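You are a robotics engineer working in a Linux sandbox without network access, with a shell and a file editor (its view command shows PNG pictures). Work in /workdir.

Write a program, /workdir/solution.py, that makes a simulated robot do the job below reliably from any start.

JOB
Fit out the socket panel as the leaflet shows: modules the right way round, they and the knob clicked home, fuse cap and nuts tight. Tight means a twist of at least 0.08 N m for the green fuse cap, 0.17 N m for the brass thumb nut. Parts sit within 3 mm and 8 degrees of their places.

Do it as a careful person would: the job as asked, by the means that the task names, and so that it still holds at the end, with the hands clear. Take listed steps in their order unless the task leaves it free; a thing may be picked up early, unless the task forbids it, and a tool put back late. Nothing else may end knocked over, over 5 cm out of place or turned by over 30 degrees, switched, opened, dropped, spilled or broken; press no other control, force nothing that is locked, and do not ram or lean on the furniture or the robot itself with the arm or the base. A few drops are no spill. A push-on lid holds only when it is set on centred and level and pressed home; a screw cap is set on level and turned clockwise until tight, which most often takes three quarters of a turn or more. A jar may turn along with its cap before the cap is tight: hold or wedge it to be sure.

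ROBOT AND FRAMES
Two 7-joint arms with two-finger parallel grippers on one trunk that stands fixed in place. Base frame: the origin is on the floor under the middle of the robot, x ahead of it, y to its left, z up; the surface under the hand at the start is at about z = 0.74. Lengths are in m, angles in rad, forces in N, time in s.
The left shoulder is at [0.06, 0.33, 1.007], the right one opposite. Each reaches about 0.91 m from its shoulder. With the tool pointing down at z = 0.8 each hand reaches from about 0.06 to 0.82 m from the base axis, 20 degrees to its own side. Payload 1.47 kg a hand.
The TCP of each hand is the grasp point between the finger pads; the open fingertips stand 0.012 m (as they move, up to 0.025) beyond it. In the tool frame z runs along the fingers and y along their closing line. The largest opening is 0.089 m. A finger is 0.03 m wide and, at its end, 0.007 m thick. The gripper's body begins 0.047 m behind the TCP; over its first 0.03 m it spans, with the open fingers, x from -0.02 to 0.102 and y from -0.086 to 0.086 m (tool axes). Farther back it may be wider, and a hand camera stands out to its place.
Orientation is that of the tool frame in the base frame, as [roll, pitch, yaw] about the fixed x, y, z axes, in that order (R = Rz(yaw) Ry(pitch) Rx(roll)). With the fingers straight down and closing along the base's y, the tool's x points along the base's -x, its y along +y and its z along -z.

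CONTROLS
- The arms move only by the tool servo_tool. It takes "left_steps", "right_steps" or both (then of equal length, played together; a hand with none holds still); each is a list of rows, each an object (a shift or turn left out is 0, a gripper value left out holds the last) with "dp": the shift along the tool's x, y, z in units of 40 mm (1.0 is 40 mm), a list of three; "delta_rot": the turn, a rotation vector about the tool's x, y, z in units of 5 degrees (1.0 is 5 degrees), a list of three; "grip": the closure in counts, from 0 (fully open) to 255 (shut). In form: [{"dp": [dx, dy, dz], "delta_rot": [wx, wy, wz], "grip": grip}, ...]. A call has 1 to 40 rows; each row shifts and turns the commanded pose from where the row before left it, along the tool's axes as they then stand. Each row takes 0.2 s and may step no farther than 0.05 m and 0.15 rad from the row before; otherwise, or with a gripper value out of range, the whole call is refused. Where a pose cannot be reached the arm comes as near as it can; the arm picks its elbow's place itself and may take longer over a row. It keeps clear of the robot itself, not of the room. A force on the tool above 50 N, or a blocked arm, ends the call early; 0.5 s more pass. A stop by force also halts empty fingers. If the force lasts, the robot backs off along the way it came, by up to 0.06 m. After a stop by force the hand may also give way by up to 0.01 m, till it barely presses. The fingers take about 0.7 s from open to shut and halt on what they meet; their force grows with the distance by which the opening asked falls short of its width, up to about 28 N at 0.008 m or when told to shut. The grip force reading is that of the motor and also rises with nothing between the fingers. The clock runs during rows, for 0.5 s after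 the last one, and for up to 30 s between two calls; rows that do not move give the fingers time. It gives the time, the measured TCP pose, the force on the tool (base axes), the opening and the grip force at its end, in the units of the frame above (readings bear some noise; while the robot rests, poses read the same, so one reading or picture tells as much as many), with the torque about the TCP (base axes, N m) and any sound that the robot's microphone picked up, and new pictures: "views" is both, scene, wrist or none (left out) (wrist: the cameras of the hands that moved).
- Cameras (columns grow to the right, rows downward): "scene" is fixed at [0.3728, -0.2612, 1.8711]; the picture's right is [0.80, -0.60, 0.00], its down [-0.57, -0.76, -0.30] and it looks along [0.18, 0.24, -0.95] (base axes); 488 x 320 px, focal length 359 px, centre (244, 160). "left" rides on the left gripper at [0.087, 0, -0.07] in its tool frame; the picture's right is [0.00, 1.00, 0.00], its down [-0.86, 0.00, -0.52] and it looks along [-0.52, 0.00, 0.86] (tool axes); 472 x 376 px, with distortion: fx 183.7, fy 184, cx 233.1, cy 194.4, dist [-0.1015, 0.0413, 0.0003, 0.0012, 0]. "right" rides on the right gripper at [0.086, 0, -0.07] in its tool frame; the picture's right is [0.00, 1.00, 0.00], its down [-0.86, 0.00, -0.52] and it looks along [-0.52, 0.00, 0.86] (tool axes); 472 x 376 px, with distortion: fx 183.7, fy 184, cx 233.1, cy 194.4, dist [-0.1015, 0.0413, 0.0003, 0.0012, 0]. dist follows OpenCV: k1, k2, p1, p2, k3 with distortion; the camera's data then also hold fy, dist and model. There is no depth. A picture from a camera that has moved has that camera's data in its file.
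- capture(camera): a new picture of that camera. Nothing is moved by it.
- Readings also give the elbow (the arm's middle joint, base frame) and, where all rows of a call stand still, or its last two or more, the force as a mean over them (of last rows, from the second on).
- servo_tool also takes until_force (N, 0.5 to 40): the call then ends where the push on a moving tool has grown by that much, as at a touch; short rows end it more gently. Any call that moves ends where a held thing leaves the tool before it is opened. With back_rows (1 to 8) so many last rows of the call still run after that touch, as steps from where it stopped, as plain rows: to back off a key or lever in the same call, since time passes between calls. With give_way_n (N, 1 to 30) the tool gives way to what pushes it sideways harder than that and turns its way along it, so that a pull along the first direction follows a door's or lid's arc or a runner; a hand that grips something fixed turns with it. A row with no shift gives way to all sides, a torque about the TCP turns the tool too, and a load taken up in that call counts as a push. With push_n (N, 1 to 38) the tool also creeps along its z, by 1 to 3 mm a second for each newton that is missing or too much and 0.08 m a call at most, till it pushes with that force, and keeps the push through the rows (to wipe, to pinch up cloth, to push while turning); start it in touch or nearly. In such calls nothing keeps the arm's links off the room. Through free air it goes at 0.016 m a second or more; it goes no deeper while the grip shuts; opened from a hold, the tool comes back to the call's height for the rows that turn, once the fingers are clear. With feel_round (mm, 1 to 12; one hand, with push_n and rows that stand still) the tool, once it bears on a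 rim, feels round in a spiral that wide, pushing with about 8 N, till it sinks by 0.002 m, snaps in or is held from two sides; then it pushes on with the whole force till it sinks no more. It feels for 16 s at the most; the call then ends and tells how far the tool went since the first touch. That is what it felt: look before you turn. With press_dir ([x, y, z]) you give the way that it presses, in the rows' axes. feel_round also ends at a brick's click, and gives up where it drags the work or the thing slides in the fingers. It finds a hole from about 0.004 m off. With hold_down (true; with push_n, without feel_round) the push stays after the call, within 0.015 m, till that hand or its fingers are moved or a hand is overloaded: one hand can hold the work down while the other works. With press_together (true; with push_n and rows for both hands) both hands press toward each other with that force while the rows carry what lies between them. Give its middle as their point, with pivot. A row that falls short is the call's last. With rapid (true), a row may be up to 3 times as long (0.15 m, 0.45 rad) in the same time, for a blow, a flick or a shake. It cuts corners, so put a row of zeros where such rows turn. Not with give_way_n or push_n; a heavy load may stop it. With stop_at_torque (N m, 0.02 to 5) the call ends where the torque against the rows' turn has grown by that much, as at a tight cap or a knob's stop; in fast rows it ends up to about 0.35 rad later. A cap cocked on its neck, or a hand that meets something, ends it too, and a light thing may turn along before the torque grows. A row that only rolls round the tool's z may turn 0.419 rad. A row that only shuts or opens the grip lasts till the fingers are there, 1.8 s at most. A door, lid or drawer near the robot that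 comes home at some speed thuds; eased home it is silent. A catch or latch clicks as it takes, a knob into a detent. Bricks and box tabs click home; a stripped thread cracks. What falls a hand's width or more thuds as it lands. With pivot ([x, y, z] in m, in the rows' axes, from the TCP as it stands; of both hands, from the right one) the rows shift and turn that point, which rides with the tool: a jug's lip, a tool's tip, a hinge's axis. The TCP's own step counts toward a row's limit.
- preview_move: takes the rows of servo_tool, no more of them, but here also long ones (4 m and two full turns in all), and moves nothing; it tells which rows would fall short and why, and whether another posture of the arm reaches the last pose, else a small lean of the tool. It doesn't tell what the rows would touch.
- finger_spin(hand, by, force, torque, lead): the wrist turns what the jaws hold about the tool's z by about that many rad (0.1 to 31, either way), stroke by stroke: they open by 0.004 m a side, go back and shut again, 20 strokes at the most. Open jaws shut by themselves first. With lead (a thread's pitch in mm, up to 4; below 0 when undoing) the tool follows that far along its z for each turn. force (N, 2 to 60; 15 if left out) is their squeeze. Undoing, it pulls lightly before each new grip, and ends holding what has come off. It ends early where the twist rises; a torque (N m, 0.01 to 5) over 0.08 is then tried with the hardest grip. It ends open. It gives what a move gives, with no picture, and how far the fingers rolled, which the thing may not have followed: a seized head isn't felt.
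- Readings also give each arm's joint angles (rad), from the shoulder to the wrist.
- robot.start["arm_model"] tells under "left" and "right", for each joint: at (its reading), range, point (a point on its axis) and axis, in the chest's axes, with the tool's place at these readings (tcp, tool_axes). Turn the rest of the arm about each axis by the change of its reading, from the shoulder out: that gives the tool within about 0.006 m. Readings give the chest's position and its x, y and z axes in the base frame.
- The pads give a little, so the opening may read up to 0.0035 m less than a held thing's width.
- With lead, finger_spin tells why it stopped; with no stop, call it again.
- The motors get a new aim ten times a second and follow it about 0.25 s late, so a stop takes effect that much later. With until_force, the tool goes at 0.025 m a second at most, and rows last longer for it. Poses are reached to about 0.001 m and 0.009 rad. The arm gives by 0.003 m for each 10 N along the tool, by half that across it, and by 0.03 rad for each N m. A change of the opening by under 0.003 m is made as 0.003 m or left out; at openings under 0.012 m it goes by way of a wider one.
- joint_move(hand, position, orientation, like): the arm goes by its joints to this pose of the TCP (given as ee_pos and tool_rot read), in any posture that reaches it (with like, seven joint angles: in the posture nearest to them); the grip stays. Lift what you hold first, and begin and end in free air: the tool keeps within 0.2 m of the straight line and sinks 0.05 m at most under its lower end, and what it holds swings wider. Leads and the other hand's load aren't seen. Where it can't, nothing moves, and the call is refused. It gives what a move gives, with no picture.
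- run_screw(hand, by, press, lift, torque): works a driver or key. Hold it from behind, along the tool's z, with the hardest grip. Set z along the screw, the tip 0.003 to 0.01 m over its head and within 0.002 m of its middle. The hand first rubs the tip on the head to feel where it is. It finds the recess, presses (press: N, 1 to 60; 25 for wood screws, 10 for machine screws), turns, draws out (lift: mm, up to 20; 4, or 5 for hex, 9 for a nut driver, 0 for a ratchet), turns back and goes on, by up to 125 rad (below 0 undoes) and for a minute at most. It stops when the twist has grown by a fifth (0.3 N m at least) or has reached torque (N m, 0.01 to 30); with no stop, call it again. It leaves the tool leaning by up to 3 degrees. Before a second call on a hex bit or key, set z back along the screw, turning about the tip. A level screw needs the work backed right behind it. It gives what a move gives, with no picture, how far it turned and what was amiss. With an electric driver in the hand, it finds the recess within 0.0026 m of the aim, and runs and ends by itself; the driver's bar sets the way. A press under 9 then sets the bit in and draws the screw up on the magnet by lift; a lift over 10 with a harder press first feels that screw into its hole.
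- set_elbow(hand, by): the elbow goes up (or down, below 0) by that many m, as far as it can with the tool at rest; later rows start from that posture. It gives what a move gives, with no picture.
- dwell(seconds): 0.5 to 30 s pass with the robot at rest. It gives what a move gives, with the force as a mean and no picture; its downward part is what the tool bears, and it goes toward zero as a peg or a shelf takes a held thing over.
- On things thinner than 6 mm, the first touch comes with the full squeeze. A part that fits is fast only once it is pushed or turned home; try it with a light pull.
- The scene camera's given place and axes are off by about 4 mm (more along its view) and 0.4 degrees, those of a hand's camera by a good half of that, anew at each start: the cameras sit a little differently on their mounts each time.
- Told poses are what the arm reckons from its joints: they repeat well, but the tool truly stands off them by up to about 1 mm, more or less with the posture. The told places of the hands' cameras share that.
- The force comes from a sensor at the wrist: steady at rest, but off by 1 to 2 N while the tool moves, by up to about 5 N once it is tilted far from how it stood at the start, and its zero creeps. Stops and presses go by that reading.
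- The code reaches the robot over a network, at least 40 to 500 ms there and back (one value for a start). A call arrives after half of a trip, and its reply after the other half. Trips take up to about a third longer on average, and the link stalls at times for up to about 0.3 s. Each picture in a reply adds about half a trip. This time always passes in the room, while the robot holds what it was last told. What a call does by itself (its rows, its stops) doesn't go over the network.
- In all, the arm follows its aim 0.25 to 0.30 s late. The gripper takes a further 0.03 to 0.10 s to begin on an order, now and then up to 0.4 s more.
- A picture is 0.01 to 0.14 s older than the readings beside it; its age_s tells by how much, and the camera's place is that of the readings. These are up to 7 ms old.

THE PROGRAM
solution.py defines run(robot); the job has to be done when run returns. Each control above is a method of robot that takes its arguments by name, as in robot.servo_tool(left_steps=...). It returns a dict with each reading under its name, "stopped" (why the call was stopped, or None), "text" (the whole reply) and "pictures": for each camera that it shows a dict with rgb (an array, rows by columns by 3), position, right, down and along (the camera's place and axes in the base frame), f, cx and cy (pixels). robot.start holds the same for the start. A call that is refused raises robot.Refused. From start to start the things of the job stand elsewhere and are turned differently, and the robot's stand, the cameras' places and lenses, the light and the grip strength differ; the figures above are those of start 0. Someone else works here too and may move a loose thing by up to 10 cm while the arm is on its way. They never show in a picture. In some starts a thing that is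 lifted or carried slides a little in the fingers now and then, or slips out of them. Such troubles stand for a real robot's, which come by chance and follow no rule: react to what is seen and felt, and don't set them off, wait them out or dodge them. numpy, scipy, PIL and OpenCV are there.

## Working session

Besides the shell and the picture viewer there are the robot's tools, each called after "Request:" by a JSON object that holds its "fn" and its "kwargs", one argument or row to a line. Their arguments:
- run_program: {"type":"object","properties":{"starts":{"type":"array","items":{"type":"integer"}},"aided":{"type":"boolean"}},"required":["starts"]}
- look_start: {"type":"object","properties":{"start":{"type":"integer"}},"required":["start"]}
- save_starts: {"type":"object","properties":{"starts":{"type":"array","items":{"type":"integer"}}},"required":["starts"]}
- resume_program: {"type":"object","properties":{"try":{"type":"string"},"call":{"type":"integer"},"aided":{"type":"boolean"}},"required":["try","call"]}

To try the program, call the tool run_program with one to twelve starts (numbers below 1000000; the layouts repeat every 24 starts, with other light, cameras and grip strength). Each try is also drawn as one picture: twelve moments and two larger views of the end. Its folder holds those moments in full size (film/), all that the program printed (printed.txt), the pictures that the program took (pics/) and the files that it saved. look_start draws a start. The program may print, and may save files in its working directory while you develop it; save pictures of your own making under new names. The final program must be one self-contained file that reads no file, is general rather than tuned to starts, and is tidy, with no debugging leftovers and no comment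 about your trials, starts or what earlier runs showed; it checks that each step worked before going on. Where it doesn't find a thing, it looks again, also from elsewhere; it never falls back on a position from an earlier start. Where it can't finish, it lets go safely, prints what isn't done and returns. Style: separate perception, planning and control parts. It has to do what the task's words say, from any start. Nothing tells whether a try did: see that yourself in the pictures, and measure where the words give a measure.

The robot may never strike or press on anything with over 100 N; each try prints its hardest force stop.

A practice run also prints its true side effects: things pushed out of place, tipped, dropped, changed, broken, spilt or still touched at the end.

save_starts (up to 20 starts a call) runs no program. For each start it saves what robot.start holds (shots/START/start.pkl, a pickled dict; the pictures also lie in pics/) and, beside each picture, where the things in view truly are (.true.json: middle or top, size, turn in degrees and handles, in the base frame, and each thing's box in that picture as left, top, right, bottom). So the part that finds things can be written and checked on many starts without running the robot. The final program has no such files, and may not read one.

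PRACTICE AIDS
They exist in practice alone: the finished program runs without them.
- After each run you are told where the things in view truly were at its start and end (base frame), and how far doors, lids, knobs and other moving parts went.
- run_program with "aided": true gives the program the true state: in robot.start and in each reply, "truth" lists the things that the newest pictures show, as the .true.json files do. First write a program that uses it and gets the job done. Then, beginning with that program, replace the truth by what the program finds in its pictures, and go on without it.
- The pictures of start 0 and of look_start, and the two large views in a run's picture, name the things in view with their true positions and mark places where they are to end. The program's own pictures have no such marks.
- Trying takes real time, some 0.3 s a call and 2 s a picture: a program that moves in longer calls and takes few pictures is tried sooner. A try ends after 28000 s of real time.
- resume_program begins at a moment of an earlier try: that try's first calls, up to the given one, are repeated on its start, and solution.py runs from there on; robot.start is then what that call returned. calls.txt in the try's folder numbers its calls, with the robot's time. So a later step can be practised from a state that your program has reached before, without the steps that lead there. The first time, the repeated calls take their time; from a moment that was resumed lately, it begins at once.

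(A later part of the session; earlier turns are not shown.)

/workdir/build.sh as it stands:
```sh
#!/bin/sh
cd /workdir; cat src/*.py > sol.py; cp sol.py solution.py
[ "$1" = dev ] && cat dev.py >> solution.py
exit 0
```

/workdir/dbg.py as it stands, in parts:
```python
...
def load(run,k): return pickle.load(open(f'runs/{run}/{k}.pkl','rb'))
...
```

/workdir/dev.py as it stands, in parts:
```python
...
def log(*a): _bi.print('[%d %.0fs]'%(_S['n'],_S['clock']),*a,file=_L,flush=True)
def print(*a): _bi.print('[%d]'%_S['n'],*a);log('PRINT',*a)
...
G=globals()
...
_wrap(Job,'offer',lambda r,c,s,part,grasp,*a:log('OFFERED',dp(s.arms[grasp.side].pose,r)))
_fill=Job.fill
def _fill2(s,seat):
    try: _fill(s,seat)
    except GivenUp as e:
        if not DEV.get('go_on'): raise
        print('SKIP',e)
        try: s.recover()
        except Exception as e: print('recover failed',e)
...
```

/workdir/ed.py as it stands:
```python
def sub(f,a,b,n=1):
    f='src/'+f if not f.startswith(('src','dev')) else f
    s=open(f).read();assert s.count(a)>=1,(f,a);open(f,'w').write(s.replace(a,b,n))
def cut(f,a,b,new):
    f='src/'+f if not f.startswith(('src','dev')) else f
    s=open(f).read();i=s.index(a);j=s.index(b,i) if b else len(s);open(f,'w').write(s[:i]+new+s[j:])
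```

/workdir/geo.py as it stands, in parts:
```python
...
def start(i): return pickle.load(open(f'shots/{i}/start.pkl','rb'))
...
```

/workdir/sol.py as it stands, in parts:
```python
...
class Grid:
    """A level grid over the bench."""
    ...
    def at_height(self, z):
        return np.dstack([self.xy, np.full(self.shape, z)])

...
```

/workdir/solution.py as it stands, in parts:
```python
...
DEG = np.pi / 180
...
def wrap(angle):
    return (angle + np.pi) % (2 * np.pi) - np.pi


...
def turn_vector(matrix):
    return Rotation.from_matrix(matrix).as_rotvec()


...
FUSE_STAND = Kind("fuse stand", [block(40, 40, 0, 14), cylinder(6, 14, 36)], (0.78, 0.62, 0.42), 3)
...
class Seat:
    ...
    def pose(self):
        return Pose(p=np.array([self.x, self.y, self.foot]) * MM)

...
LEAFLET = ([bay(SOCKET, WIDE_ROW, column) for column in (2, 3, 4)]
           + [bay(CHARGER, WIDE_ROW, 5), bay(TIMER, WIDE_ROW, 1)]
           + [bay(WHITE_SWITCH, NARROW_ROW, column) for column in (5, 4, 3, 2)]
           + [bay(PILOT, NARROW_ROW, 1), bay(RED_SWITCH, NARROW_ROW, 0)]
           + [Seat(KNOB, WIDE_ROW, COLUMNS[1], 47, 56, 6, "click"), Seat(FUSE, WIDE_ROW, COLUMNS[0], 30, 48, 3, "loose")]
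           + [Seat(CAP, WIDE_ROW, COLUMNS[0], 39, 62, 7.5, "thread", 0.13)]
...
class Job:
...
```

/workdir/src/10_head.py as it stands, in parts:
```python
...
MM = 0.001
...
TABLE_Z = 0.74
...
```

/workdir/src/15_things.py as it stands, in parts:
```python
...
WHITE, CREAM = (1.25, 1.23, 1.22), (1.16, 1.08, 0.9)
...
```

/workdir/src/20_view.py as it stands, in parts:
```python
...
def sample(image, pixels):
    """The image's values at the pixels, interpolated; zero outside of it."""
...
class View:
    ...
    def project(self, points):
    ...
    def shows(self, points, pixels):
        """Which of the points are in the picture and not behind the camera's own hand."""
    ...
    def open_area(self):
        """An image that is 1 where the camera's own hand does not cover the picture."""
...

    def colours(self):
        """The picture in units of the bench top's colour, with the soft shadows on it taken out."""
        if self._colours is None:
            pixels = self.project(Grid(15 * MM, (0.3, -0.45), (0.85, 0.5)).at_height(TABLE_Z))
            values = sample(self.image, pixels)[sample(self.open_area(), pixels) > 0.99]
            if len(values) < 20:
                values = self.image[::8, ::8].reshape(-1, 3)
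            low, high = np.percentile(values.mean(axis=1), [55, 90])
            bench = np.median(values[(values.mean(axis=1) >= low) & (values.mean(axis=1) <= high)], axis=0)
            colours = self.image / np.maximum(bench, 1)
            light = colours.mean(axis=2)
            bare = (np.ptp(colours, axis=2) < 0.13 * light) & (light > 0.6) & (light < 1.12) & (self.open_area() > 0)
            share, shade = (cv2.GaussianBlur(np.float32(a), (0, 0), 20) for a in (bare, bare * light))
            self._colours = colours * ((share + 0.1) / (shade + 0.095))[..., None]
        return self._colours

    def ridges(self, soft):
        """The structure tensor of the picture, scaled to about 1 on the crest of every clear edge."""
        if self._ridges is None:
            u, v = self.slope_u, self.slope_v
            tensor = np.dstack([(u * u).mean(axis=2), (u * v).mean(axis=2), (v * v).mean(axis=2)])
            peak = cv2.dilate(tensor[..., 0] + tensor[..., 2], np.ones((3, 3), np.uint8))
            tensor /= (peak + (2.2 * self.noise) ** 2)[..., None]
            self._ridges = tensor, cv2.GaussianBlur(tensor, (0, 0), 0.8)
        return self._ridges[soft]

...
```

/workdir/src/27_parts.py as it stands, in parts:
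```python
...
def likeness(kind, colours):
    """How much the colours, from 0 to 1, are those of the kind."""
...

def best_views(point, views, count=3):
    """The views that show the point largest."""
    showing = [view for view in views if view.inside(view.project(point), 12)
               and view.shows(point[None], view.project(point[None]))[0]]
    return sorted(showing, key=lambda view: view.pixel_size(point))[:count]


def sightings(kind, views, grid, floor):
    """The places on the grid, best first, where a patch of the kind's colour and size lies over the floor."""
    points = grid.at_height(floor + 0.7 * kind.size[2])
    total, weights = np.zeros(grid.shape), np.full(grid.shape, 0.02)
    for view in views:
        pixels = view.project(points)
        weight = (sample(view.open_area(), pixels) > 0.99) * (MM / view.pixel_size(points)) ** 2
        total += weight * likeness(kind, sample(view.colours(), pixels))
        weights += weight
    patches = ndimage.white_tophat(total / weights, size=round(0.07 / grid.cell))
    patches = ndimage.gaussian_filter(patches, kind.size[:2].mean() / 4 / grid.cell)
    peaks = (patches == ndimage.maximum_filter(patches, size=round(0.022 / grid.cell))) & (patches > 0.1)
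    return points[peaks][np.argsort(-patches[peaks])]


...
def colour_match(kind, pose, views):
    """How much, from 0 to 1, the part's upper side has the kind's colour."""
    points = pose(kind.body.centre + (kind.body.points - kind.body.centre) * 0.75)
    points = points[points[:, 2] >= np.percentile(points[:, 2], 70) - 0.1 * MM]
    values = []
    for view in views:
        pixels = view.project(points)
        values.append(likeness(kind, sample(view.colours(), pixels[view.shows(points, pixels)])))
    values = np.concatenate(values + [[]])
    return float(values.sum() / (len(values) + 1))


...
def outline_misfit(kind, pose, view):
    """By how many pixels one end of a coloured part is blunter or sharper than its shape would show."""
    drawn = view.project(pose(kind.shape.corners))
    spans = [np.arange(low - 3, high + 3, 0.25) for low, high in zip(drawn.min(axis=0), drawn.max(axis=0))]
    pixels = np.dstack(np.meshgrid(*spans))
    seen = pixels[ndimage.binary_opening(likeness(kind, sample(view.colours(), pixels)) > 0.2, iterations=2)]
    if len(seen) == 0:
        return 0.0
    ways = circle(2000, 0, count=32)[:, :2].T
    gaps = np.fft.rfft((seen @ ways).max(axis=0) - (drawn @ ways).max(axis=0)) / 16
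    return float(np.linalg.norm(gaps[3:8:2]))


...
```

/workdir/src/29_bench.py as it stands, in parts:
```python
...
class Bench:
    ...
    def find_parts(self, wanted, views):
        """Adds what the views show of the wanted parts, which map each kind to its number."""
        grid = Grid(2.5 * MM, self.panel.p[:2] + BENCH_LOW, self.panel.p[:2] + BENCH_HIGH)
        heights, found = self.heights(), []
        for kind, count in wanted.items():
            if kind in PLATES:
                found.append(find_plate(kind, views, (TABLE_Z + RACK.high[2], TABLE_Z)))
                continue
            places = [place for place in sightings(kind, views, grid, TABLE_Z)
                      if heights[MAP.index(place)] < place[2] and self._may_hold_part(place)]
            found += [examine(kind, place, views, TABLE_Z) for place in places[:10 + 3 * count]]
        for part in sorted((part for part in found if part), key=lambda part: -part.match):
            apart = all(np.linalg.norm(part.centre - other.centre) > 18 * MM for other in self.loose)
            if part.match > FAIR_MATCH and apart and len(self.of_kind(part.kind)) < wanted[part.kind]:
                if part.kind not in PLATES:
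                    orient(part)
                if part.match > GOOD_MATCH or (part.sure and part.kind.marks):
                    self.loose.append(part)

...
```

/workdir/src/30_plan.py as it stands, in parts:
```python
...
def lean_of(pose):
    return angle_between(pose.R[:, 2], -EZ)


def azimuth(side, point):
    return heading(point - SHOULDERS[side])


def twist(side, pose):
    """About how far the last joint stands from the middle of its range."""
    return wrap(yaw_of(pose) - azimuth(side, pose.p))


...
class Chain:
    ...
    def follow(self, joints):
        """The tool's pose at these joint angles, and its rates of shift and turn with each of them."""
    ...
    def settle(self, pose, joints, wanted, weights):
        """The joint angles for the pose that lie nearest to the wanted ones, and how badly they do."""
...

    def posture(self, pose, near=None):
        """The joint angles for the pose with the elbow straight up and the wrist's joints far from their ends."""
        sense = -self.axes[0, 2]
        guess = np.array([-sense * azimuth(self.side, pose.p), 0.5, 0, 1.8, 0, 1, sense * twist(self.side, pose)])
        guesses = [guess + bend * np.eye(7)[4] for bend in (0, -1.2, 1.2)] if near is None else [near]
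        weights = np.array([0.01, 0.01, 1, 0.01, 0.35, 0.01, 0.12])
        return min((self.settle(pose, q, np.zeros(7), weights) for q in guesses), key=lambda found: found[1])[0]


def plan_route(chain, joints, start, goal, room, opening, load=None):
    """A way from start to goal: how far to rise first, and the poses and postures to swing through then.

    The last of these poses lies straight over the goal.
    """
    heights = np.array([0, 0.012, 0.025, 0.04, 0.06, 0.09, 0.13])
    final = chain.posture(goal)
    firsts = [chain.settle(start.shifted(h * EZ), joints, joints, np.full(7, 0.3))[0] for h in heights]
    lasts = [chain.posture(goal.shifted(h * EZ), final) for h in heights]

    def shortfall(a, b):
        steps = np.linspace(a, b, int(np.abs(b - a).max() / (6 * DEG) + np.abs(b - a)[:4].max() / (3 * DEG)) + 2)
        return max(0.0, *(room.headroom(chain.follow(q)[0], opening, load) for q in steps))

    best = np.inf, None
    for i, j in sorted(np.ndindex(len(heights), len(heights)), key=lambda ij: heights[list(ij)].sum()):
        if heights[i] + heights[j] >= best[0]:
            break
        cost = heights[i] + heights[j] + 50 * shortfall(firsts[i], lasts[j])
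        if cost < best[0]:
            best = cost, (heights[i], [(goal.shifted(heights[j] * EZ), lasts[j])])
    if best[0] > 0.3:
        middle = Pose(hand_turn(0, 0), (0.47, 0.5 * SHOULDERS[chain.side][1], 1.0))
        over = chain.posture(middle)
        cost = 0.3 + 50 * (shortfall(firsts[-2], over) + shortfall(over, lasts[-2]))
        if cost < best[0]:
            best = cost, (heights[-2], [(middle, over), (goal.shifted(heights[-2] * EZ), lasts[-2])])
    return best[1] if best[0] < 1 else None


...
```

```bash
cd /workdir && cat src/50_job.py
```

```text
# ======================================================================================================
# The job
# ======================================================================================================

PARTS = {SOCKET: 3, CHARGER: 1, TIMER: 1, WHITE_SWITCH: 4, RED_SWITCH: 1, PILOT: 1, KNOB: 1, FUSE_STAND: 1,
         CAP: 1, NARROW_PLATE: 1, WIDE_PLATE: 1, NUT: 4}

# For the left hand, in the panel's frame: the TCP's place and height, the hand's twist and its lean.
SURVEY = [(-0.12, 0.10, 0.90, 110, 0), (0.02, 0.07, 0.90, 10, 0), (0.04, 0.18, 0.90, -110, 0),
          (0.24, 0.39, 0.90, 0, 30), (0.06, 0.34, 0.90, 0, 30), (-0.12, 0.32, 0.90, 0, 15)]


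class GivenUp(Exception):
    """A step cannot be done."""


class Job:
    def __init__(self, robot):
        self.robot = robot
        self.arms = {side: Arm(robot, side) for side in SIDES}
        self.wanted = dict(PARTS)
        self.bench = None
        self.done = []
        self.held = None  # the part in a hand, with its grasp

    # ---- getting about

    def travel(self, arm, goal, room, opening=None, load=None):
        """Brings the arm to the goal, with the other one parked. load holds the points of a held part."""
        for other in self.arms.values():
            if other is not arm:
                self.park(other, room)
        self.route(arm, goal, room, opening, load)

    @staticmethod
    def route(arm, goal, room, opening=None, load=None):
        route = plan_route(arm.chain, arm.joints, arm.pose, goal, room, opening or arm.opening, load)
        if route is None:
            raise Mishap(f"there is no clear way for the {arm.side} arm")
        rise, swings = route
        if rise:
            arm.rise(rise)
        if opening and abs(opening - arm.opening) > 2 * MM:
            arm.set_opening(opening)
        for pose, joints in swings:
            arm.swing(pose, joints)
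        if arm.aim.p[2] > goal.p[2]:
            arm.move(goal, rest=1)
        arm.trim(goal, 4 * MM, 3 * DEG, 1)

    def park(self, arm, room):
        if not arm.parked:
            self.route(arm, Pose(hand_turn(0, 0), (0.33, SHOULDERS[arm.side][1], 1.0)), room)
            arm.parked = True

    # ---- looking

    def look_round(self, arm):
        """Views of this arm's half of the bench and of the panel."""
        room, views = Room(self.bench), []
        mirror = 1 if arm.side == "left" else -1
        for far, left, z, twisted, lean in SURVEY:
            place = np.r_[self.bench.panel((far, mirror * left, 0))[:2], z]
            yaw = azimuth(arm.side, place) + mirror * twisted * DEG
            self.travel(arm, Pose(hand_turn(yaw, lean * DEG), place), room, FULL_OPENING)
            views.append(arm.look())
        return views

    def survey(self):
        """Finds the panel, calibrates the hand cameras on it, and finds the parts."""
        views = [View(self.robot.start["pictures"]["scene"])] + [arm.start_view for arm in self.arms.values()]
        for arm in self.arms.values():
            place = np.array([0.42, 0.8 * SHOULDERS[arm.side][1], 1.04])
            towards = azimuth(arm.side, place)
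            arm.move(Pose(turn(wrap(towards - azimuth(arm.side, arm.aim.p)) * EZ) @ arm.aim.R, place))
            ready = Pose(hand_turn(towards, 0), place)
            arm.swing(ready, arm.chain.posture(ready))
        panel = find_panel(views) or find_panel(views + [arm.look() for arm in self.arms.values()])
        if panel is None:
            raise GivenUp("the panel was not found")
        self.bench, views, panels = Bench(panel), [], []
        for arm in self.arms.values():
            own = self.look_round(arm)
            arm.mount, panel = calibrate(own, self.bench.panel)
            views += own
            panels.append(np.r_[panel.p, heading(panel.R[:, 0])])
        self.bench = Bench(level_pose(*np.mean(panels, axis=0)))
        self.bench.find_parts(self.wanted, views)
        self.bench.find_surroundings(views)

    def look_at(self, point, direction, distance):
        room = Room(self.bench)
        side, pose = plan_look(point, unit(direction), distance, self.arms["left"].camera, room)
        self.travel(self.arms[side], pose, room, FULL_OPENING)
        return self.arms[side].look()

    def search(self, kind, near):
        """Looks for parts of the kind: first around the point near, then all over the bench."""
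        wanted, known = {kind: self.wanted[kind]}, len(self.bench.of_kind(kind))
        if near is not None:
            views = []
            for direction in ((-0.2, 0.3, 1), (0.2, -0.3, 1)):
                views.append(self.look_at(np.r_[near[:2], TABLE_Z], direction, 0.26))
                self.bench.find_parts(wanted, views)
                if len(self.bench.of_kind(kind)) > known:
                    return
        views = [view for arm in self.arms.values() for view in self.look_round(arm)]
        self.bench.find_parts(wanted, views)

    def lose(self, part):
        """Forgets a part that is not where it was thought to be, and looks for it."""
        self.bench.loose.remove(part)
        self.search(part.kind, part.centre)

    def inspect(self, part):
        """Looks at the part from one side after another until its way round is known."""
        for _ in range(6):
            if part.sure:
                return
            face = part.pose.R[:, 2]
            if not part.kind.marks:
                direction = EZ + (0.7 * unit(SHOULDERS["left"] - part.centre) if abs(face[2]) > 0.5 else 0)
            elif face[2] < -0.5:
                break
            else:
                direction = 1.2 * EZ + face
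            if not find_again(part, self.look_at(part.centre, direction, 0.16)):
                self.lose(part)
                raise Mishap(f"the {part.kind.name} is not where it was")
            orient(part)

    # ---- taking and putting down

    def confirm(self, part, view):
        """Checks in a view from close by that the part still lies where and as it was planned."""
        before = part.pose
        if not find_again(part, view):
            self.lose(part)
            raise Mishap(f"the {part.kind.name} is not where it was")
        if np.linalg.norm(part.pose.p - before.p) > 7 * MM:
            part.views, part.sure = [view], part.kind in PLATES
            raise Mishap(f"the {part.kind.name} has been moved")
        if part.kind.marks and part.upright and face_evidence(part.kind, part.pose, [view]) < 0:
            part.views = [view]
            orient(part)
            if np.linalg.norm(turn_vector(before.R.T @ part.pose.R)) > 30 * DEG:
                raise Mishap(f"the {part.kind.name} lies another way round")

    def pick(self, part, grasp, room):
        """Takes the part and lifts it. The fuse is taken from its stand, which stays."""
        arm = self.arms[grasp.side]
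        self.travel(arm, (part.pose * grasp.hold).shifted(HOVER * EZ), room, grasp.opening)
        stand = None if part in self.bench.loose else self.bench.of_kind(FUSE_STAND)[0]
        self.confirm(stand or part, arm.look())
        if stand:
            part.pose.p = stand.pose(FUSE_IN_STAND.p)
        goal = part.pose * grasp.hold
        above = goal.shifted((part.corners[:, 2].max() + 6 * MM - goal(finger_points(grasp.opening))[:, 2].min()) * EZ)
        arm.move(above, rest=1)
        arm.trim(above)
        if arm.feel_down(goal, 5):
            if arm.pose.p[2] - goal.p[2] > 3 * MM:
                raise Mishap(f"the fingers met something on their way to the {part.kind.name}")
            arm.rise(MM)
        arm.set_opening(0)
        if abs(arm.opening - grasp.width) > (0.5 * grasp.width if grasp.askew else 3 * MM):
            arm.set_opening(max(grasp.opening, arm.opening + 4 * MM))
            raise Mishap(f"the fingers did not close on the {part.kind.name} as planned")
        stood_off = goal.R.T @ (arm.pose.p - goal.p) * (1, 0, 1)  # the pads centre the part between them
        grasp.hold, grasp.width = grasp.hold * Pose(p=stood_off), arm.opening
        self.held = part, grasp
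        if stand:
            self.bench.loose.remove(stand)
            self.bench.fixtures.append((FUSE_STAND.body, stand.pose))
            self.bench.loose.append(part)
            self.wanted[FUSE] = self.wanted.pop(FUSE_STAND)
        arm.rise(0.03)

    def carry(self, part, grasp, end, height, room):
        """Brings the held part to this height over its end pose and looks how it is held; gives the view."""
        arm = self.arms[grasp.side]
        load = grasp.hold.inverse()(part.kind.body.points[::3])
        self.travel(arm, end.shifted(height * EZ) * grasp.hold, room, load=load)
        if arm.opening < 0.5 * grasp.width:
            raise Mishap(f"the {part.kind.name} has slipped out")
        view = arm.look()
        part.pose, match = find_held(part.kind, arm.pose * grasp.hold.inverse(), view)
        grasp.hold = part.pose.inverse() * arm.pose
        return view

    def let_go(self, grasp, gap):
        arm = self.arms[grasp.side]
        arm.set_opening(grasp.width + 2 * gap)
        self.held = None
        arm.rise()

    def set_down(self, part, grasp, end, room):
        """Puts the held part on the bench."""
        arm = self.arms[grasp.side]
        self.carry(part, grasp, end, 0.03, room)
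        goal = end * grasp.hold
        arm.move(goal.shifted(8 * MM * EZ))
        arm.feel_down(goal.shifted(-6 * MM * EZ), 3, 2 * MM)
        part.pose = resting(part.kind, end.R, (arm.pose * grasp.hold.inverse())(part.kind.body.centre), TABLE_Z)
        part.views, part.sure = [], part.sure and not grasp.askew
        self.let_go(grasp, 6 * MM)
        if grasp.askew:
            self.lose(part)

    # ---- fitting

    def offer(self, part, grasp, seat, end, room):
        """Lowers the held part onto its seat until it bears; gives the tool's pose for the part fully home."""
        arm, entry = self.arms[grasp.side], (seat.rim - seat.foot) * MM
        in_panel = self.bench.panel.inverse() * end
        view = self.carry(part, grasp, end, entry + 0.016, room)
        panel = self.bench.locate_panel(view, seat.pose.p, 0.3 if part.kind in PLATES else 0.11,
                                        [(part.kind.shape, part.pose)])
        home = panel * in_panel * grasp.hold
        above = home.shifted((entry + 4 * MM) * EZ)
        arm.move(above, step=0.01, rest=1)
        if part.kind in PLATES:
            arm.trim(above, 0.4 * MM, 0.15 * DEG, 4)
        else:
            arm.trim(above)
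        arm.heard = ""
        arm.feel_down(home.shifted(-4 * MM * EZ), 4, 2 * MM)
        return home

    def insert(self, part, grasp, seat, end, room):
        """Brings the held part into the mouth of its seat; gives the height of the tool for the part fully home."""
        arm = self.arms[grasp.side]
        for _ in range(3):
            home = self.offer(part, grasp, seat, end, room).p[2]
            if arm.pose.p[2] - home > seat.entered * MM or seat.kind is NUT:
                arm.feel_in(10, 4)
            if arm.pose.p[2] - home < seat.entered * MM:
                return home
            arm.rise(0.02)
        raise Mishap(f"{seat} did not go in")

    def click_home(self, seat, grasp, home):
        arm = self.arms[grasp.side]
        for _ in range(2):
            if "snap" not in arm.heard:
                arm.press(38, 2.6)
        arm.press(1, 1.6)
        self.let_go(grasp, 3.5 * MM)
        if "snap" not in arm.heard:
            raise GivenUp(f"{seat} did not click home")

    def screw_home(self, seat, grasp, home):
        arm, self.held = self.arms[grasp.side], None
        for _ in range(5):
            tight = arm.spin(25, 2 if seat.kind is CAP else 1, seat.torque)
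            if tight or arm.opening < 0.5 * grasp.width:
                break
        down = arm.pose.p[2] - home < 2.5 * MM
        arm.rise()
        if not (tight and down):
            raise GivenUp(f"{seat} did not screw down")

    def fit(self, part, grasp, seat, end, room):
        """Brings the held part home in its seat and lets go of it."""
        home = self.insert(part, grasp, seat, end, room)
        if seat.fastening == "click":
            self.click_home(seat, grasp, home)
        elif seat.fastening == "thread":
            self.screw_home(seat, grasp, home)
        else:
            self.let_go(grasp, 3.5 * MM)

    def next_part(self, seat):
        """The loose part for the seat; the fuse is given as it stands in its stand."""
        kind = FUSE_STAND if seat.kind is FUSE and FUSE_STAND in self.wanted else seat.kind
        if not self.bench.of_kind(kind):
            self.search(kind, None)
        if not self.bench.of_kind(kind):
            raise Mishap(f"the {seat.kind.name} was not found")
        target = self.bench.panel(seat.pose.p)
        part = min(self.bench.of_kind(kind), key=lambda p: (bool(p.views), np.linalg.norm(p.centre - target)))
        return Part(FUSE, part.pose * FUSE_IN_STAND, sure=True) if kind is FUSE_STAND else part

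    def recover(self):
        """Lifts the hands clear; puts down a part that is still held, and looks for one that has fallen."""
        for arm in self.arms.values():
            if not arm.parked:
                arm.aim = arm.pose
                arm.rise(0.03)
        if self.held:
            part, grasp = self.held
            arm, room = self.arms[grasp.side], Room(self.bench, part)
            part.pose = arm.pose * grasp.hold.inverse()
            if arm.opening < 0.5 * grasp.width:
                self.held = None
                self.lose(part)
                return
            lean = np.arcsin(np.clip(arm.pose.R[2, 0], -1, 1))
            places = plan_setting_down(part.kind, grasp, lean, room, room.free_spots()[:12])
            if places:
                grasp.askew = True
                self.set_down(part, grasp, places[0][1], room)

    def advance(self, seat, avoid):
        """Makes the next move with a part for the seat; tells whether the part is now fitted."""
        part = self.next_part(seat)
        self.inspect(part)
        room = Room(self.bench, part if part in self.bench.loose else self.bench.of_kind(FUSE_STAND)[0])
        move = plan_move(part, seat, room, avoid)
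        if move is None:
            raise GivenUp(f"the {part.kind.name} is out of reach")
        avoid.append(part.pose * move.grasp.hold)
        self.pick(part, move.grasp, room)
        avoid.pop()
        if not move.seats:
            self.set_down(part, move.grasp, move.end, room)
            return False
        self.fit(part, move.grasp, seat, move.end, room)
        self.bench.loose.remove(part)
        return True

    def fill(self, seat):
        """Does one step of the leaflet."""
        troubled, avoid = False, []
        for _ in range(12):
            try:
                if troubled:
                    self.recover()
                troubled = False
                if self.advance(seat, avoid):
                    self.bench.fitted.append((seat.kind, seat.pose))
                    self.wanted[seat.kind] -= 1
                    self.done.append(seat)
                    return
            except Mishap as mishap:
                print(f"Trying again: {mishap}.")
                troubled = True
        raise GivenUp(f"{seat} could not be fitted")

    def finish(self):
        if self.bench:
            for arm in self.arms.values():
                self.park(arm, Room(self.bench))


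def run(robot):
    job = Job(robot)
    try:
        job.survey()
        for seat in LEAFLET:
            job.fill(seat)
    except (GivenUp, Mishap) as reason:
        print(f"Stopping: {reason}.")
    job.finish()
    left = [seat.kind.name for seat in LEAFLET if seat not in job.done]
    print("Not fitted: " + ", ".join(left) + "." if left else "The panel is fitted out.")
```

View /workdir/start0/pics/000_scene.png

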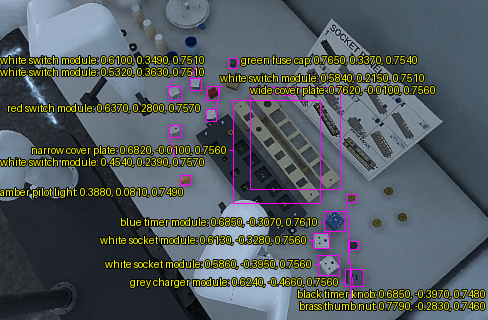

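```bash
cd /workdir && cat dbg.py tsur.py tdet.py t2.py tplan.py prep.py; ls runs; du -sh runs/* | tail -20; ls runs/012_start0 | head -20; df -h /workdir | tail -1
```

```text
from sol import *
import pickle
def load(run,k): return pickle.load(open(f'runs/{run}/{k}.pkl','rb'))
def mkview(x,mount=None):
    return View(x['pic'],mount,Pose(x['R'],x['p']) if 'p' in x else None,x.get('w'))
def draw(view,items,s=3,box=None,gain=1.4,flip=False):
    im=cv2.convertScaleAbs(cv2.resize(view.image[...,::-1],None,fx=s,fy=s,interpolation=cv2.INTER_CUBIC),alpha=gain)
    for it in items:
        if len(it)==2: px=edges_in_view(it[0],it[1],view)[1]
        else: px=view.project(it[1](it[0].points))
        for u,v in (px+.5)*s: cv2.circle(im,(int(u),int(v)),1 if s>2.5 else 0,(0,0,255),-1)
    if box is not None:
        im=cv2.copyMakeBorder(im,600,600,600,600,0);b=(np.array(box)*s).astype(int)+600;w=int((box[2]-box[0])*s+.01);h=int((box[3]-box[1])*s+.01);im=im[b[1]:b[1]+h,b[0]:b[0]+w]
    return np.ascontiguousarray(im[::-1,::-1] if flip else im)
def around(view,p,r): 
    u,v=np.round(view.project(p)).astype(int);return (u-r,v-r,u+r,v+r)
def tile(ims,cols,out='v/a.png'):
    ims=list(ims)
    while len(ims)%cols: ims.append(ims[0]*0)
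    cv2.imwrite(out,np.vstack([np.hstack(ims[j:j+cols]) for j in range(0,len(ims),cols)]))
def label(im,t): cv2.putText(im,t,(3,14),0,.5,(0,0,0),3);cv2.putText(im,t,(3,14),0,.5,(0,255,255),1);return im

def startviews(i):
    s=pickle.load(open(f'shots/{i}/start.pkl','rb'));V=[View(s['pictures']['scene'])]
    for k in ('left','right'): V.append(View(s['pictures'][k],None,Pose(Rotation.from_euler('xyz',s[k+'_tool_rot']).as_matrix(),s[k+'_ee_pos']),s[k+'_gripper_width']))
    return V
np.set_printoptions(precision=4,suppress=True,linewidth=200)
from prep import *
import time,sys,glob,json,os
NM={'socket':'socket','charger':'charger','timer':'timer module','white switch':'white switch','red switch':'red','pilot light':'pilot','timer knob':'knob','fuse stand':'cartridge','fuse cap':'cap','thumb nut':'nut','narrow plate':'narrow','wide plate':'wide'}
def survey(r):
    if r.startswith('008'):
        d=get(r);return [x['v'] for x in d['data'] if x['tag'] in('calib','survey')],d['panel']['left'],d['truth']
    X=[load(r,'v%03d'%k) for k in range(12)];m={}
    for k in range(12,400):
        if len(m)==2 or not os.path.exists(f'runs/{r}/v{k:03d}.pkl'): break
        x=load(r,'v%03d'%k);m[x['cam']]=x['mount'];P=Pose(*x['panel'])
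    for side in SIDES:
        if side not in m: m[side]=calibrate([mkview(x) for x in X if x['cam']==side],P)[0]
    T={}
    for x in X:
        for t in x['truth']: T[tuple(np.round(t['centre'],2))]=t
    return [mkview(x,m[x['cam']]) for x in X],P,list(T.values())
if __name__=='__main__':
  for r in sys.argv[1:]:
    vs,P,T=survey(r);b=Bench(P);t0=time.time();b.find_parts(dict(PARTS),vs);out=[]
    for p in b.loose:
        t=[t for t in T if NM[p.kind.name] in t['name'] and np.linalg.norm(np.array(t['centre'][:2])-p.centre[:2])<.006]
        bad=''
        if not t: bad='?'
        elif p.kind not in PLATES and p.kind is not FUSE_STAND:
            t=t[0];dirv=p.pose.R[:,2] if t['tilt']>45 else -p.pose.R[:,1]
            if (t['tilt']<45)!=p.upright or (not(p.kind.round and p.upright) and abs(wrap(heading(dirv)-t['yaw']*DEG))>6*DEG): bad='!!' if p.sure else '~'
        out.append('%s%.2f%s'%(p.kind.name[:2]+p.kind.name[-1],p.match,bad))
    print(r,len(b.loose),'%.0fs'%(time.time()-t0),' '.join(out),'MISSING',[k.name for k in PARTS if len(b.of_kind(k))<PARTS[k]])
from prep import *
import time,sys
KN={'socket':SOCKET,'charger':CHARGER,'timer module':TIMER,'white switch':WHITE_SWITCH,'red':RED_SWITCH,'pilot':PILOT,'knob':KNOB,'cartridge':FUSE_STAND,'cap':CAP,'nut':NUT}
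for r in sys.argv[1:]:
    d=get(r);vs=[x['v'] for x in d['data'] if x['tag'] in('calib','survey')];P=d['panel']['left']
    g=Grid(2.5*MM,P.p[:2]+(-.3,-.58),P.p[:2]+(.45,.56));print(r)
    for k,kind in KN.items():
        t0=time.time();S=sightings(kind,vs,g,TABLE_Z);out=[]
        S=[s for s in S if (np.abs(P.inverse()(s))[:2]>(.069,.21)).any()]
        for s in S[:8]:
            p=examine(kind,s,vs,TABLE_Z)
            if p is None: continue
            T=[t for t in d['truth'] if np.linalg.norm(np.array(t['centre'][:2])-p.centre[:2])<.015]
            e=''
            if T and k in T[0]['name']:
                orient(p);o=[];t=T[0];dirv=p.pose.R[:,2] if t['tilt']>45 else -p.pose.R[:,1]
                e='*%.1f %s'%(np.linalg.norm(np.array(t['centre'][:2])-p.centre[:2])*1000,'' if kind.round and p.upright or kind is FUSE_STAND else '%d %s %s'%(wrap(heading(dirv)-t['yaw']*DEG)/DEG,'S' if p.sure else 'u',' '.join('%.2f'%a for a in o[:2])))
            else: e=T[0]['name'][:8] if T else '(%d,%d)'%tuple(P.inverse()(p.centre)[:2]*100)
            out.append('%.2f%s%s'%(p.match,'' if p.upright else 'L',e))
        print(' ',kind.name,len(S),'%.1fs'%(time.time()-t0),' | '.join(out))
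from dbg import *
import time
s=pickle.load(open('shots/0/start.pkl','rb'))
for side in SIDES:
    c=Chain(s,side,Pose(Rotation.from_euler('xyz',s[side+'_tool_rot']).as_matrix(),s[side+'_ee_pos']));m=1 if side=='left' else -1
    for p,y,l in (((.42,.264*m,1.04),-10*m,0),((.6,.05*m,.85),90,0),((.6,.05*m,.85),-90,0),((.347,.018*m,.766),-105*m,72),((.396,-.02*m,.766),75*m,72),((.377,-.08*m,.77),170,-18),((.88,.3*m,.77),0,40),((.6,.33*m,.9),0,30),((.6,.33*m,.9),20,35),((.6,.33*m,.8),159,0)):
        P=Pose(hand_turn(y*DEG,l*DEG),p);t=time.time();q=c.posture(P);T=c.follow(q)[0]
        print(side,p,y,l,np.degrees(q).round(),'err %.1f %.2f'%(np.linalg.norm(T.p-P.p)*1000,np.linalg.norm(turn_vector(T.R@P.R.T))/DEG),'strain %.2f'%strain(side,P),'%.0fms'%((time.time()-t)*1000))
from tbench import *
def desc(m,part):
    a=part.pose*m.grasp.hold;b=m.end*m.grasp.hold;s=m.grasp.side
    f=lambda q:'(%d,%d tw%d ln%d)'%(q.p[0]*100,q.p[1]*100,twist(s,q)/DEG,round(np.arcsin(q.R[2,0])/DEG))
    return '%s%s%s w%d+%d g%.2f->%s%s %.2f'%(s[0].upper(),f(a),'ask' if m.grasp.askew else '',m.grasp.width*1000+.5,(m.grasp.opening-m.grasp.width)*500,m.grasp.cost,f(b),'FIT' if m.seats else '',m.cost)
if __name__=='__main__':
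  for r in sys.argv[1:]:
    d=get(r);vs=[x['v'] for x in d['data'] if x['tag'] in('calib','survey')]
    b=Bench(d['panel']['left']);b.find_parts(W,vs);b.find_surroundings(vs);print(r,len(b.loose))
    for seat in LEAFLET:
        if seat.kind is FUSE:
            st=b.of_kind(FUSE_STAND)[0];b.loose.remove(st);b.fixtures.append((FUSE_STAND.body,st.pose));b.loose.append(Part(FUSE,st.pose*FUSE_IN_STAND))
        if not b.of_kind(seat.kind): print('missing',seat);continue
        part=b.of_kind(seat.kind)[0];out=[];t0=time.time()
        for k in range(4):
            room=Room(b,part);m=plan_move(part,seat,room)
            if m is None: out.append('NONE');break
            out.append(desc(m,part));part.pose=m.end
            if m.seats: break
        b.loose.remove(part);b.fitted.append((seat.kind,seat.pose));print(' ',seat.kind.name[:8],'%.1fs'%(time.time()-t0),' | '.join(out))
from dbg import *
def prep(r):
    d=load(r,'data');D=d['data']
    V=[mkview(x) if x['tag']!='start' else None for x in D]
    sv=startviews(int(r.split('start')[1]))
    P=find_panel(sv);out={}
    for side in('left','right'):
        vs=[v for v,x in zip(V,D) if x['cam']==side and x['tag'] in('calib','survey')]
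        m,p=calibrate(vs,P);out[side]=(m,p.R,p.p)
        print(r,side,m[:3]*1000,m[3:]/DEG,p.p,heading(p.R[:,0])/DEG)
    pickle.dump(out,open(f'runs/{r}/cal.pkl','wb'))
def get(r):
    d=load(r,'data');c=load(r,'cal')
    for x in d['data']:
        if x['tag']!='start' and x['cam']!='scene': x['v']=mkview(x,c[x['cam']][0])
    d['panel']={k:Pose(v[1],v[2]) for k,v in c.items()}
    return d
if __name__=='__main__':
    for r in ('008_start0','008_start1','008_start5','008_start3'): prep(r)
004_start1
005_start1
006_start1
007_start1
008_start0
008_start1
008_start3
008_start5
009_start0
010_start0
011_start0
012_start0
013_start3
13M	runs/004_start1
6.4M	runs/005_start1
12M	runs/006_start1
12M	runs/007_start1
19M	runs/008_start0
20M	runs/008_start1
18M	runs/008_start3
18M	runs/008_start5
13M	runs/009_start0
1.4M	runs/010_start0
868K	runs/011_start0
73M	runs/012_start0
1004K	runs/013_start3
calls.txt
film.png
log.txt
printed.txt
solution.py
v000.pkl
v001.pkl
v002.pkl
v003.pkl
v004.pkl
v005.pkl
v006.pkl
v007.pkl
v008.pkl
v009.pkl
v010.pkl
v011.pkl
v012.pkl
v013.pkl
v014.pkl
/dev/vda        252G  1.7G   80G   2% /
```

```bash
cd /workdir && cat > e.py <<'EOF'
from ed import *
cut('20_view.py','    def colours(self):','    def ridges(self','''    def colours(self, evened=False):
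        """The picture in units of the bench top's colour; if evened, with the soft shadows on it taken out."""
        if self._colours is None:
            pixels = self.project(Grid(15 * MM, (0.3, -0.45), (0.85, 0.5)).at_height(TABLE_Z))
            values = sample(self.image, pixels)[sample(self.open_area(), pixels) > 0.99]
            if len(values) < 20:
                values = self.image[::8, ::8].reshape(-1, 3)
            low, high = np.percentile(values.mean(axis=1), [55, 90])
            bench = np.median(values[(values.mean(axis=1) >= low) & (values.mean(axis=1) <= high)], axis=0)
            colours = self.image / np.maximum(bench, 1)
            light = colours.mean(axis=2)
            bare = (np.ptp(colours, axis=2) < 0.13 * light) & (light > 0.6) & (light < 1.12) & (self.open_area() > 0)
            share, shade = (cv2.GaussianBlur(np.float32(a), (0, 0), 20) for a in (bare, bare * light))
            self._colours = colours, (share + 0.1) / (shade + 0.095)
        colours, gain = self._colours
        return colours * gain[..., None] if evened else colours

''')
sub('27_parts.py','''def best_views(point''','''def likeness_at(kind, view, pixels):
    return likeness(kind, sample(view.colours(evened=kind.colour == WHITE), pixels))


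def best_views(point''')
sub('27_parts.py','weight * likeness(kind, sample(view.colours(), pixels))','weight * likeness_at(kind, view, pixels)')
sub('27_parts.py','values.append(likeness(kind, sample(view.colours(), pixels[view.shows(points, pixels)])))','values.append(likeness_at(kind, view, pixels[view.shows(points, pixels)]))')
sub('27_parts.py','likeness(kind, sample(view.colours(), pixels)) > 0.2','likeness_at(kind, view, pixels) > 0.2')
sub('29_bench.py','places[:10 + 3 * count]','places[:14 + 5 * count]')
EOF
python e.py && ./build.sh dev && time python tsur.py 008_start0 008_start1 008_start3 008_start5 009_start0 012_start0; python t2.py; cat runs/013_start3/printed.txt | head -20
```

```text
008_start0 20 16s fup0.62 nae0.61 tib0.59 reh0.59 sot0.58 fud0.58? whh0.56~ sot0.56 tht0.56 wie0.55 whh0.54 sot0.51 whh0.51 tir0.50 pit0.46 whh0.45 tht0.40? tht0.40? tht0.39? chr0.35 MISSING []
008_start1 20 16s fup0.67 nae0.67 wie0.65 tib0.62 fud0.61 tht0.61? tht0.60? whh0.60 whh0.57~ tht0.56? sot0.56 tir0.55 sot0.51 reh0.51~ sot0.49 whh0.48 chr0.44 whh0.44 tht0.42? pit0.42 MISSING []
008_start3 15 15s fup0.63 nae0.60 reh0.59 whh0.57 wie0.56 whh0.46 whh0.45 fud0.43 tir0.41? tib0.41? tht0.40? whh0.39 tht0.38? pit0.33 tht0.32? MISSING ['socket', 'charger', 'thumb nut']
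008_start5 20 16s nae0.67 wie0.66 tib0.58 tht0.57? reh0.57 fud0.57? whh0.56 sot0.56 sot0.55 pit0.54 whh0.53 tht0.53 sot0.51 whh0.51 fup0.50 tht0.50? tht0.46? tir0.46 whh0.45 chr0.34 MISSING []
009_start0 20 14s nae0.66 wie0.63 tht0.60? tib0.59 whh0.58 tht0.57 reh0.57 whh0.55~ fup0.54 sot0.53 whh0.52~ sot0.52 sot0.52 fud0.52 tht0.51 tht0.51? tir0.47 pit0.47 whh0.46 chr0.33 MISSING []
012_start0 20 14s nae0.66 tht0.62? wie0.61 tib0.60 whh0.57 tht0.57 reh0.57 whh0.56~ fup0.54 sot0.54 whh0.53~ sot0.53 fud0.52 sot0.51 tht0.50 tht0.49? pit0.49 tir0.47 whh0.46 chr0.33 MISSING []
left (0.42, 0.264, 1.04) -10 0 [ 10. -22.   0. 127.  -0.  75.   0.] err 0.0 0.00 strain 0.04 33ms
left (0.6, 0.05, 0.85) 90 0 [ 28.  33.  -1.  90.   0.  56. 117.] err 0.0 0.00 strain 0.06 17ms
left (0.6, 0.05, 0.85) -90 0 [ 27.  33.   0.  91.  -0.  56. -62.] err 0.0 0.00 strain 0.03 21ms
left (0.347, 0.018, 0.766) -105 72 [  15.   31.    3.  137.   88.   71. -167.] err 0.0 0.00 strain 0.02 47ms
left (0.396, -0.02, 0.766) 75 72 [ 68.  67.  -4.  64. -37. 109. 148.] err 0.0 0.00 strain 0.08 25ms
left (0.377, -0.08, 0.77) 170 -18 [  56.   23.   -3.  127.  -35.   20. -105.] err 0.0 0.00 strain 0.10 35ms
left (0.88, 0.3, 0.77) 0 40 [ 3. 68. -1. 62. -3. 10.  6.] err 0.0 0.00 strain 0.04 15ms
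left (0.6, 0.33, 0.9) 0 30 [  0.   5.  -0. 137.  -0.   9.   0.] err 0.0 0.00 strain 0.00 17ms
left (0.6, 0.33, 0.9) 20 35 [ -0.   5.  -1. 134. -55.  13.  69.] err 0.0 0.00 strain 0.00 19ms
left (0.6, 0.33, 0.8) 159 0 [  1.  26.  -1. 111.   1.  43. 159.] err 0.0 0.00 strain 0.09 17ms
right (0.42, -0.264, 1.04) 10 0 [ 10. -22.   0. 127.  -0.  75.   0.] err 0.0 0.00 strain 0.04 21ms
right (0.6, -0.05, 0.85) 90 0 [ 27.  33.   0.  91.  -0.  56. -62.] err 0.0 0.00 strain 0.03 20ms
right (0.6, -0.05, 0.85) -90 0 [ 28.  33.  -1.  91.   0.  56. 117.] err 0.0 0.00 strain 0.06 17ms
right (0.347, -0.018, 0.766) 105 72 [  15.   31.    3.  137.   88.   71. -167.] err 0.0 0.00 strain 0.02 46ms
right (0.396, 0.02, 0.766) -75 72 [ 68.  67.  -4.  65. -37. 109. 148.] err 0.0 0.00 strain 0.08 24ms
right (0.377, 0.08, 0.77) 170 -18 [ 58.  24.  -2. 123. -33.  29. -85.] err 0.0 0.00 strain 0.09 36ms
right (0.88, -0.3, 0.77) 0 40 [ 3. 68. -1. 62. -3. 10.  6.] err 0.0 0.00 strain 0.04 15ms
right (0.6, -0.33, 0.9) 0 30 [ -0.   5.  -0. 137.  -0.   9.   0.] err 0.0 0.00 strain 0.00 17ms
right (0.6, -0.33, 0.9) 20 35 [  0.   5.   1. 134.  54.  13. -69.] err 0.0 0.00 strain 0.00 18ms
right (0.6, -0.33, 0.8) 159 0 [  -1.   26.    1.  112.   -1.   42. -159.] err 0.0 0.00 strain 0.09 18ms
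jm 3.9 [ 449.9 -250.  1000.1] [ 11 -15   1 127   0  68  12] E [  35.  -333.9 1304. ] []
jm 5.5 [ 600.1 -360.1  839.5] [-10  22   8 110  -4  48  -1] E [ 217.9 -351.  1257.9] []
still 10.1 [ 599.8 -360.1  840.2] [-10  22   8 110  -4  48  -1] E [ 217.  -350.9 1258.9] []
slow 14.7 [ 600.  -360.   819.9] [-10  24   7 111  -4  45   0] E [ 226.2 -351.9 1253. ] []
up 15.6 [ 600.4 -359.9  840.5] [-10  22   7 110  -4  48  -1] E [ 216.7 -351.  1258.7] []
up 16.6 [ 600.  -359.8  879.4] [-10  19   8 108  -3  53  -1] E [ 202.1 -347.9 1268. ] []
elb 17.5 [ 600.1 -359.6  880.7] [-10  19   8 108  -3  53  -1] E [ 202.1 -347.9 1268. ] ['right hand out of reach, approached as far as the arm can: row 1']
down 18.5 [ 600.  -359.9  839.9] [-10  22   7 110  -4  48  -1] E [ 216.9 -350.9 1259.3] []
jm 19.3 [ 600.2 -359.8  849.5] [-10  21   7 110  -3  49  -1] E [ 213.9 -350.  1260.8] []
jm 21.3 [599.8 -49.7 849.8] [ 52  38 -32  90  22  59  15] E [ 214. -178. 1212.] []
jm 24.9 [600.7 -50.2 850.3] [-22  80  93  85 -80  94 -26] E [ 347.  -389.2 1060.9] []
jm 25.8 [599.9 -60.4 850.2] [-24  76  89  87 -76  90 -27] E [ 340.9 -396.8 1076.8] []
jm 28.6 [ 419.7 -200.2  800.3] [ 18   2   2 147   0  32  20] E [ 117.8 -308.9 1298.1] []
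real	1m31.791s
user	1m33.584s
sys	0m1.460s
```

```bash
cd /workdir && python - <<'EOF'
from dbg import *
s=pickle.load(open('shots/0/start.pkl','rb'))
m=s['arm_model']['right']
print(np.degrees(m['range']).round());print(np.array(m['axis']).round(3));print(np.array(m['point']).round(3))
print(s.keys())
EOF
tail -5 runs/012_start0/printed.txt; head -c 1500 runs/012_start0/calls.txt
```

```text
[[-175.  175.]
 [-116.  118.]
 [-175.  175.]
 [  -3.  181.]
 [-175.  175.]
 [ -95.  178.]
 [-175.  175.]]
[[ 0.     0.     1.   ]
 [-0.984  0.18   0.   ]
 [-0.098 -0.535  0.839]
 [-0.578  0.717  0.39 ]
 [ 0.75   0.654 -0.093]
 [-0.657  0.754 -0.   ]
 [ 0.     0.    -1.   ]]
[[ 0.06  -0.33   0.   ]
 [ 0.06  -0.33   0.   ]
 [ 0.031 -0.487  0.246]
 [ 0.074 -0.463  0.266]
 [ 0.356 -0.258  0.305]
 [ 0.356 -0.258  0.305]
 [ 0.413 -0.208  0.208]]
dict_keys(['stopped', 'text', 'clock', 'left_ee_pos', 'left_tool_rot', 'left_ft_force', 'left_ft_torque', 'left_gripper_width', 'left_grip_force', 'left_joint angles', 'left_elbow', 'right_ee_pos', 'right_tool_rot', 'right_ft_force', 'right_ft_torque', 'right_gripper_width', 'right_grip_force', 'right_joint angles', 'right_elbow', 'chest position', 'chest axes', 'pictures', 'arm_model'])
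  File "solution.py", line 544, in edge_match
    strengths = np.concatenate(strengths)
ValueError: need at least one array to concatenate

done 10 calls 670 views 137 clock 1265.4 real 1251 elbow y -0.593
1 1.0 s servo_tool
2 4.8 s joint_move
3 5.8 s servo_tool
4 9.3 s joint_move
5 11.7 s servo_tool
6 15.3 s servo_tool
7 15.3 s capture
8 19.2 s servo_tool
9 19.3 s capture
10 23.6 s servo_tool
11 23.6 s capture
12 28.7 s servo_tool
13 28.8 s capture
14 31.0 s servo_tool
15 31.1 s capture
16 33.4 s servo_tool
17 33.4 s capture
18 35.8 s servo_tool
19 39.4 s servo_tool
20 39.5 s capture
21 43.3 s servo_tool
22 43.4 s capture
23 47.6 s servo_tool
24 47.7 s capture
25 52.6 s servo_tool
26 52.7 s capture
27 54.9 s servo_tool
28 55.0 s capture
29 57.2 s servo_tool
30 57.3 s capture
31 70.6 s servo_tool
32 70.7 s capture
33 71.7 s servo_tool
34 73.3 s servo_tool
35 75.3 s servo_tool
36 76.3 s servo_tool
37 79.3 s servo_tool
38 79.4 s capture
39 80.7 s servo_tool
40 83.1 s servo_tool
41 86.3 s servo_tool
42 88.5 s servo_tool
43 89.5 s servo_tool
44 90.7 s servo_tool
45 93.7 s servo_tool
46 93.8 s capture
47 94.9 s servo_tool
48 95.9 s servo_tool
49 97.5 s servo_tool
50 99.0 s servo_tool
51 100.0 s servo_tool
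52 102.7 s servo_tool
53 102.8 s capture
54 104.2 s servo_tool
55 105.2 s servo_tool
56 107.2 s servo_tool
57 110.4 s servo_tool
58 112.6 s servo_tool
59 113.6 s servo_tool
60 114.8 s servo_tool
61 117.9 s servo_tool
62 118.0 s capture
63 119.0 s servo_tool
64 120.0 s servo_tool
65 121.6 s servo_tool
66 123.2 s servo_tool
67 124.2 s servo_tool
68 126.8 s servo_tool
69 126.9 s capture
70 128.2 s servo_tool
71 130.5 s servo_tool
72 133.7 s servo_tool
73 135.9 s servo_tool
74 136.9 s 
```

```bash
cd /workdir && cat > e.py <<'EOF'
from ed import *
cut('30_plan.py','    def posture(self, pose, near=None):','def plan_route','''    def posture(self, pose, near=None):
        """The joint angles for the pose with the elbow straight up and the wrist's joints far from their ends."""
        sense, twisted = -self.axes[0, 2], twist(self.side, pose)
        wrists = [(bend, 1, twisted) for bend in (0, -1.2, 1.2)]
        if lean_of(pose) > 20 * DEG:
            wrists += [(bend, -0.7, wrap(twisted + way)) for bend in (-1.2, 1.2) for way in (-1, 1)]
        guesses = [np.array([-sense * azimuth(self.side, pose.p), 0.5, 0, 1.8, bend, pitch, sense * roll])
                   for bend, pitch, roll in wrists] if near is None else [near]
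        weights = np.array([0.01, 0.01, 1, 0.01, 0.35, 0.01, 0.12])
        return min((self.settle(pose, q, np.zeros(7), weights) for q in guesses), key=lambda found: found[1])[0]

    def reaches(self, pose):
        tool = self.follow(self.posture(pose))[0]
        return np.linalg.norm(tool.p - pose.p) < MM and np.linalg.norm(turn_vector(tool.R.T @ pose.R)) < 0.5 * DEG


''')
sub('dev.py',"_fill=Job.fill\n",'''import io as _io,zlib as _z,base64 as _b64
_NAMED={k:v for k,v in G.items() if isinstance(v,(Kind,Shape))};_NAMED.update({'seat%d'%i:s for i,s in enumerate(LEAFLET)});_NAMED['standbody']=FUSE_STAND.body
_IDS={id(v):k for k,v in _NAMED.items()}
class _P(_pickle.Pickler):
    def persistent_id(s,o):
        if id(o) in _IDS: return _IDS[id(o)]
        if isinstance(o,_Robot): return 'robot'
        if isinstance(o,View): return 'view'
        if isinstance(o,type) and G.get(o.__name__) is o: return 'class:'+o.__name__
class _U(_pickle.Unpickler):
    def persistent_load(s,k): return s.robot if k=='robot' else None if k=='view' else G[k[6:]] if k.startswith('class:') else _NAMED[k]
def _keep(job):
    f=_io.BytesIO();_P(f,2).dump(job);open('state%02d_%d.bin'%(len(job.done),_S['n']),'wb').write(_z.compress(f.getvalue()))
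_fill=Job.fill
''')
sub('dev.py',"    try: _fill(s,seat)\n","    if seat in s.done: return\n    try: _keep(s)\n    except Exception as e: log('keep failed',repr(e))\n    try: _fill(s,seat)\n")
sub('dev.py',"def run(robot):\n","""def _resume(blob,n):
    def init(s,robot):
        u=_U(_io.BytesIO(_z.decompress(_b64.b64decode(blob))));u.robot=robot;s.__dict__.update(u.load().__dict__);_S.update(job=s,n=n)
        for p in s.bench.loose: p.views=[]
    Job.__init__=init;Job.survey=lambda s:None
def run(robot):
""")
EOF
python e.py && ./build.sh dev && python t2.py | head -10
cat > res.py <<'EOF'
# res.py RUN k : builds a dev solution that resumes before seat k
import sys,glob,base64,os
os.system('./build.sh dev')
f=sorted(glob.glob('runs/%s/state%02d_*.bin'%(sys.argv[1],int(sys.argv[2]))))[0];n=int(f.split('_')[-1][:-4])
open('solution.py','a').write('\n_resume(%r,%d)\n'%(base64.b64encode(open(f,'rb').read()).decode(),n)+''.join(a+'\n' for a in sys.argv[3:]))
print('resume try',sys.argv[1],'call',n,os.path.getsize('solution.py'))
EOF
```

```text
left (0.42, 0.264, 1.04) -10 0 [ 10. -22.   0. 127.  -0.  75.   0.] err 0.0 0.00 strain 0.04 24ms
left (0.6, 0.05, 0.85) 90 0 [ 28.  33.  -1.  90.   0.  56. 117.] err 0.0 0.00 strain 0.06 17ms
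left (0.6, 0.05, 0.85) -90 0 [ 27.  33.   0.  91.  -0.  56. -62.] err 0.0 0.00 strain 0.03 21ms
left (0.347, 0.018, 0.766) -105 72 [ 17.  60.  -7. 120. -91. -78.   0.] err 0.0 0.00 strain 0.02 90ms
left (0.396, -0.02, 0.766) 75 72 [ 68.  67.  -4.  64. -37. 109. 148.] err 0.0 0.00 strain 0.08 77ms
left (0.377, -0.08, 0.77) 170 -18 [  56.   23.   -3.  127.  -35.   20. -105.] err 0.0 0.00 strain 0.10 36ms
left (0.88, 0.3, 0.77) 0 40 [ 3. 68. -1. 62. -3. 10.  6.] err 0.0 0.00 strain 0.04 42ms
left (0.6, 0.33, 0.9) 0 30 [  0.   5.  -0. 137.  -0.   9.   0.] err 0.0 0.00 strain 0.00 59ms
left (0.6, 0.33, 0.9) 20 35 [ -0.   5.  -1. 134. -55.  13.  69.] err 0.0 0.00 strain 0.00 74ms
left (0.6, 0.33, 0.8) 159 0 [  1.  26.  -1. 111.   1.  43. 159.] err 0.0 0.00 strain 0.09 18ms
```

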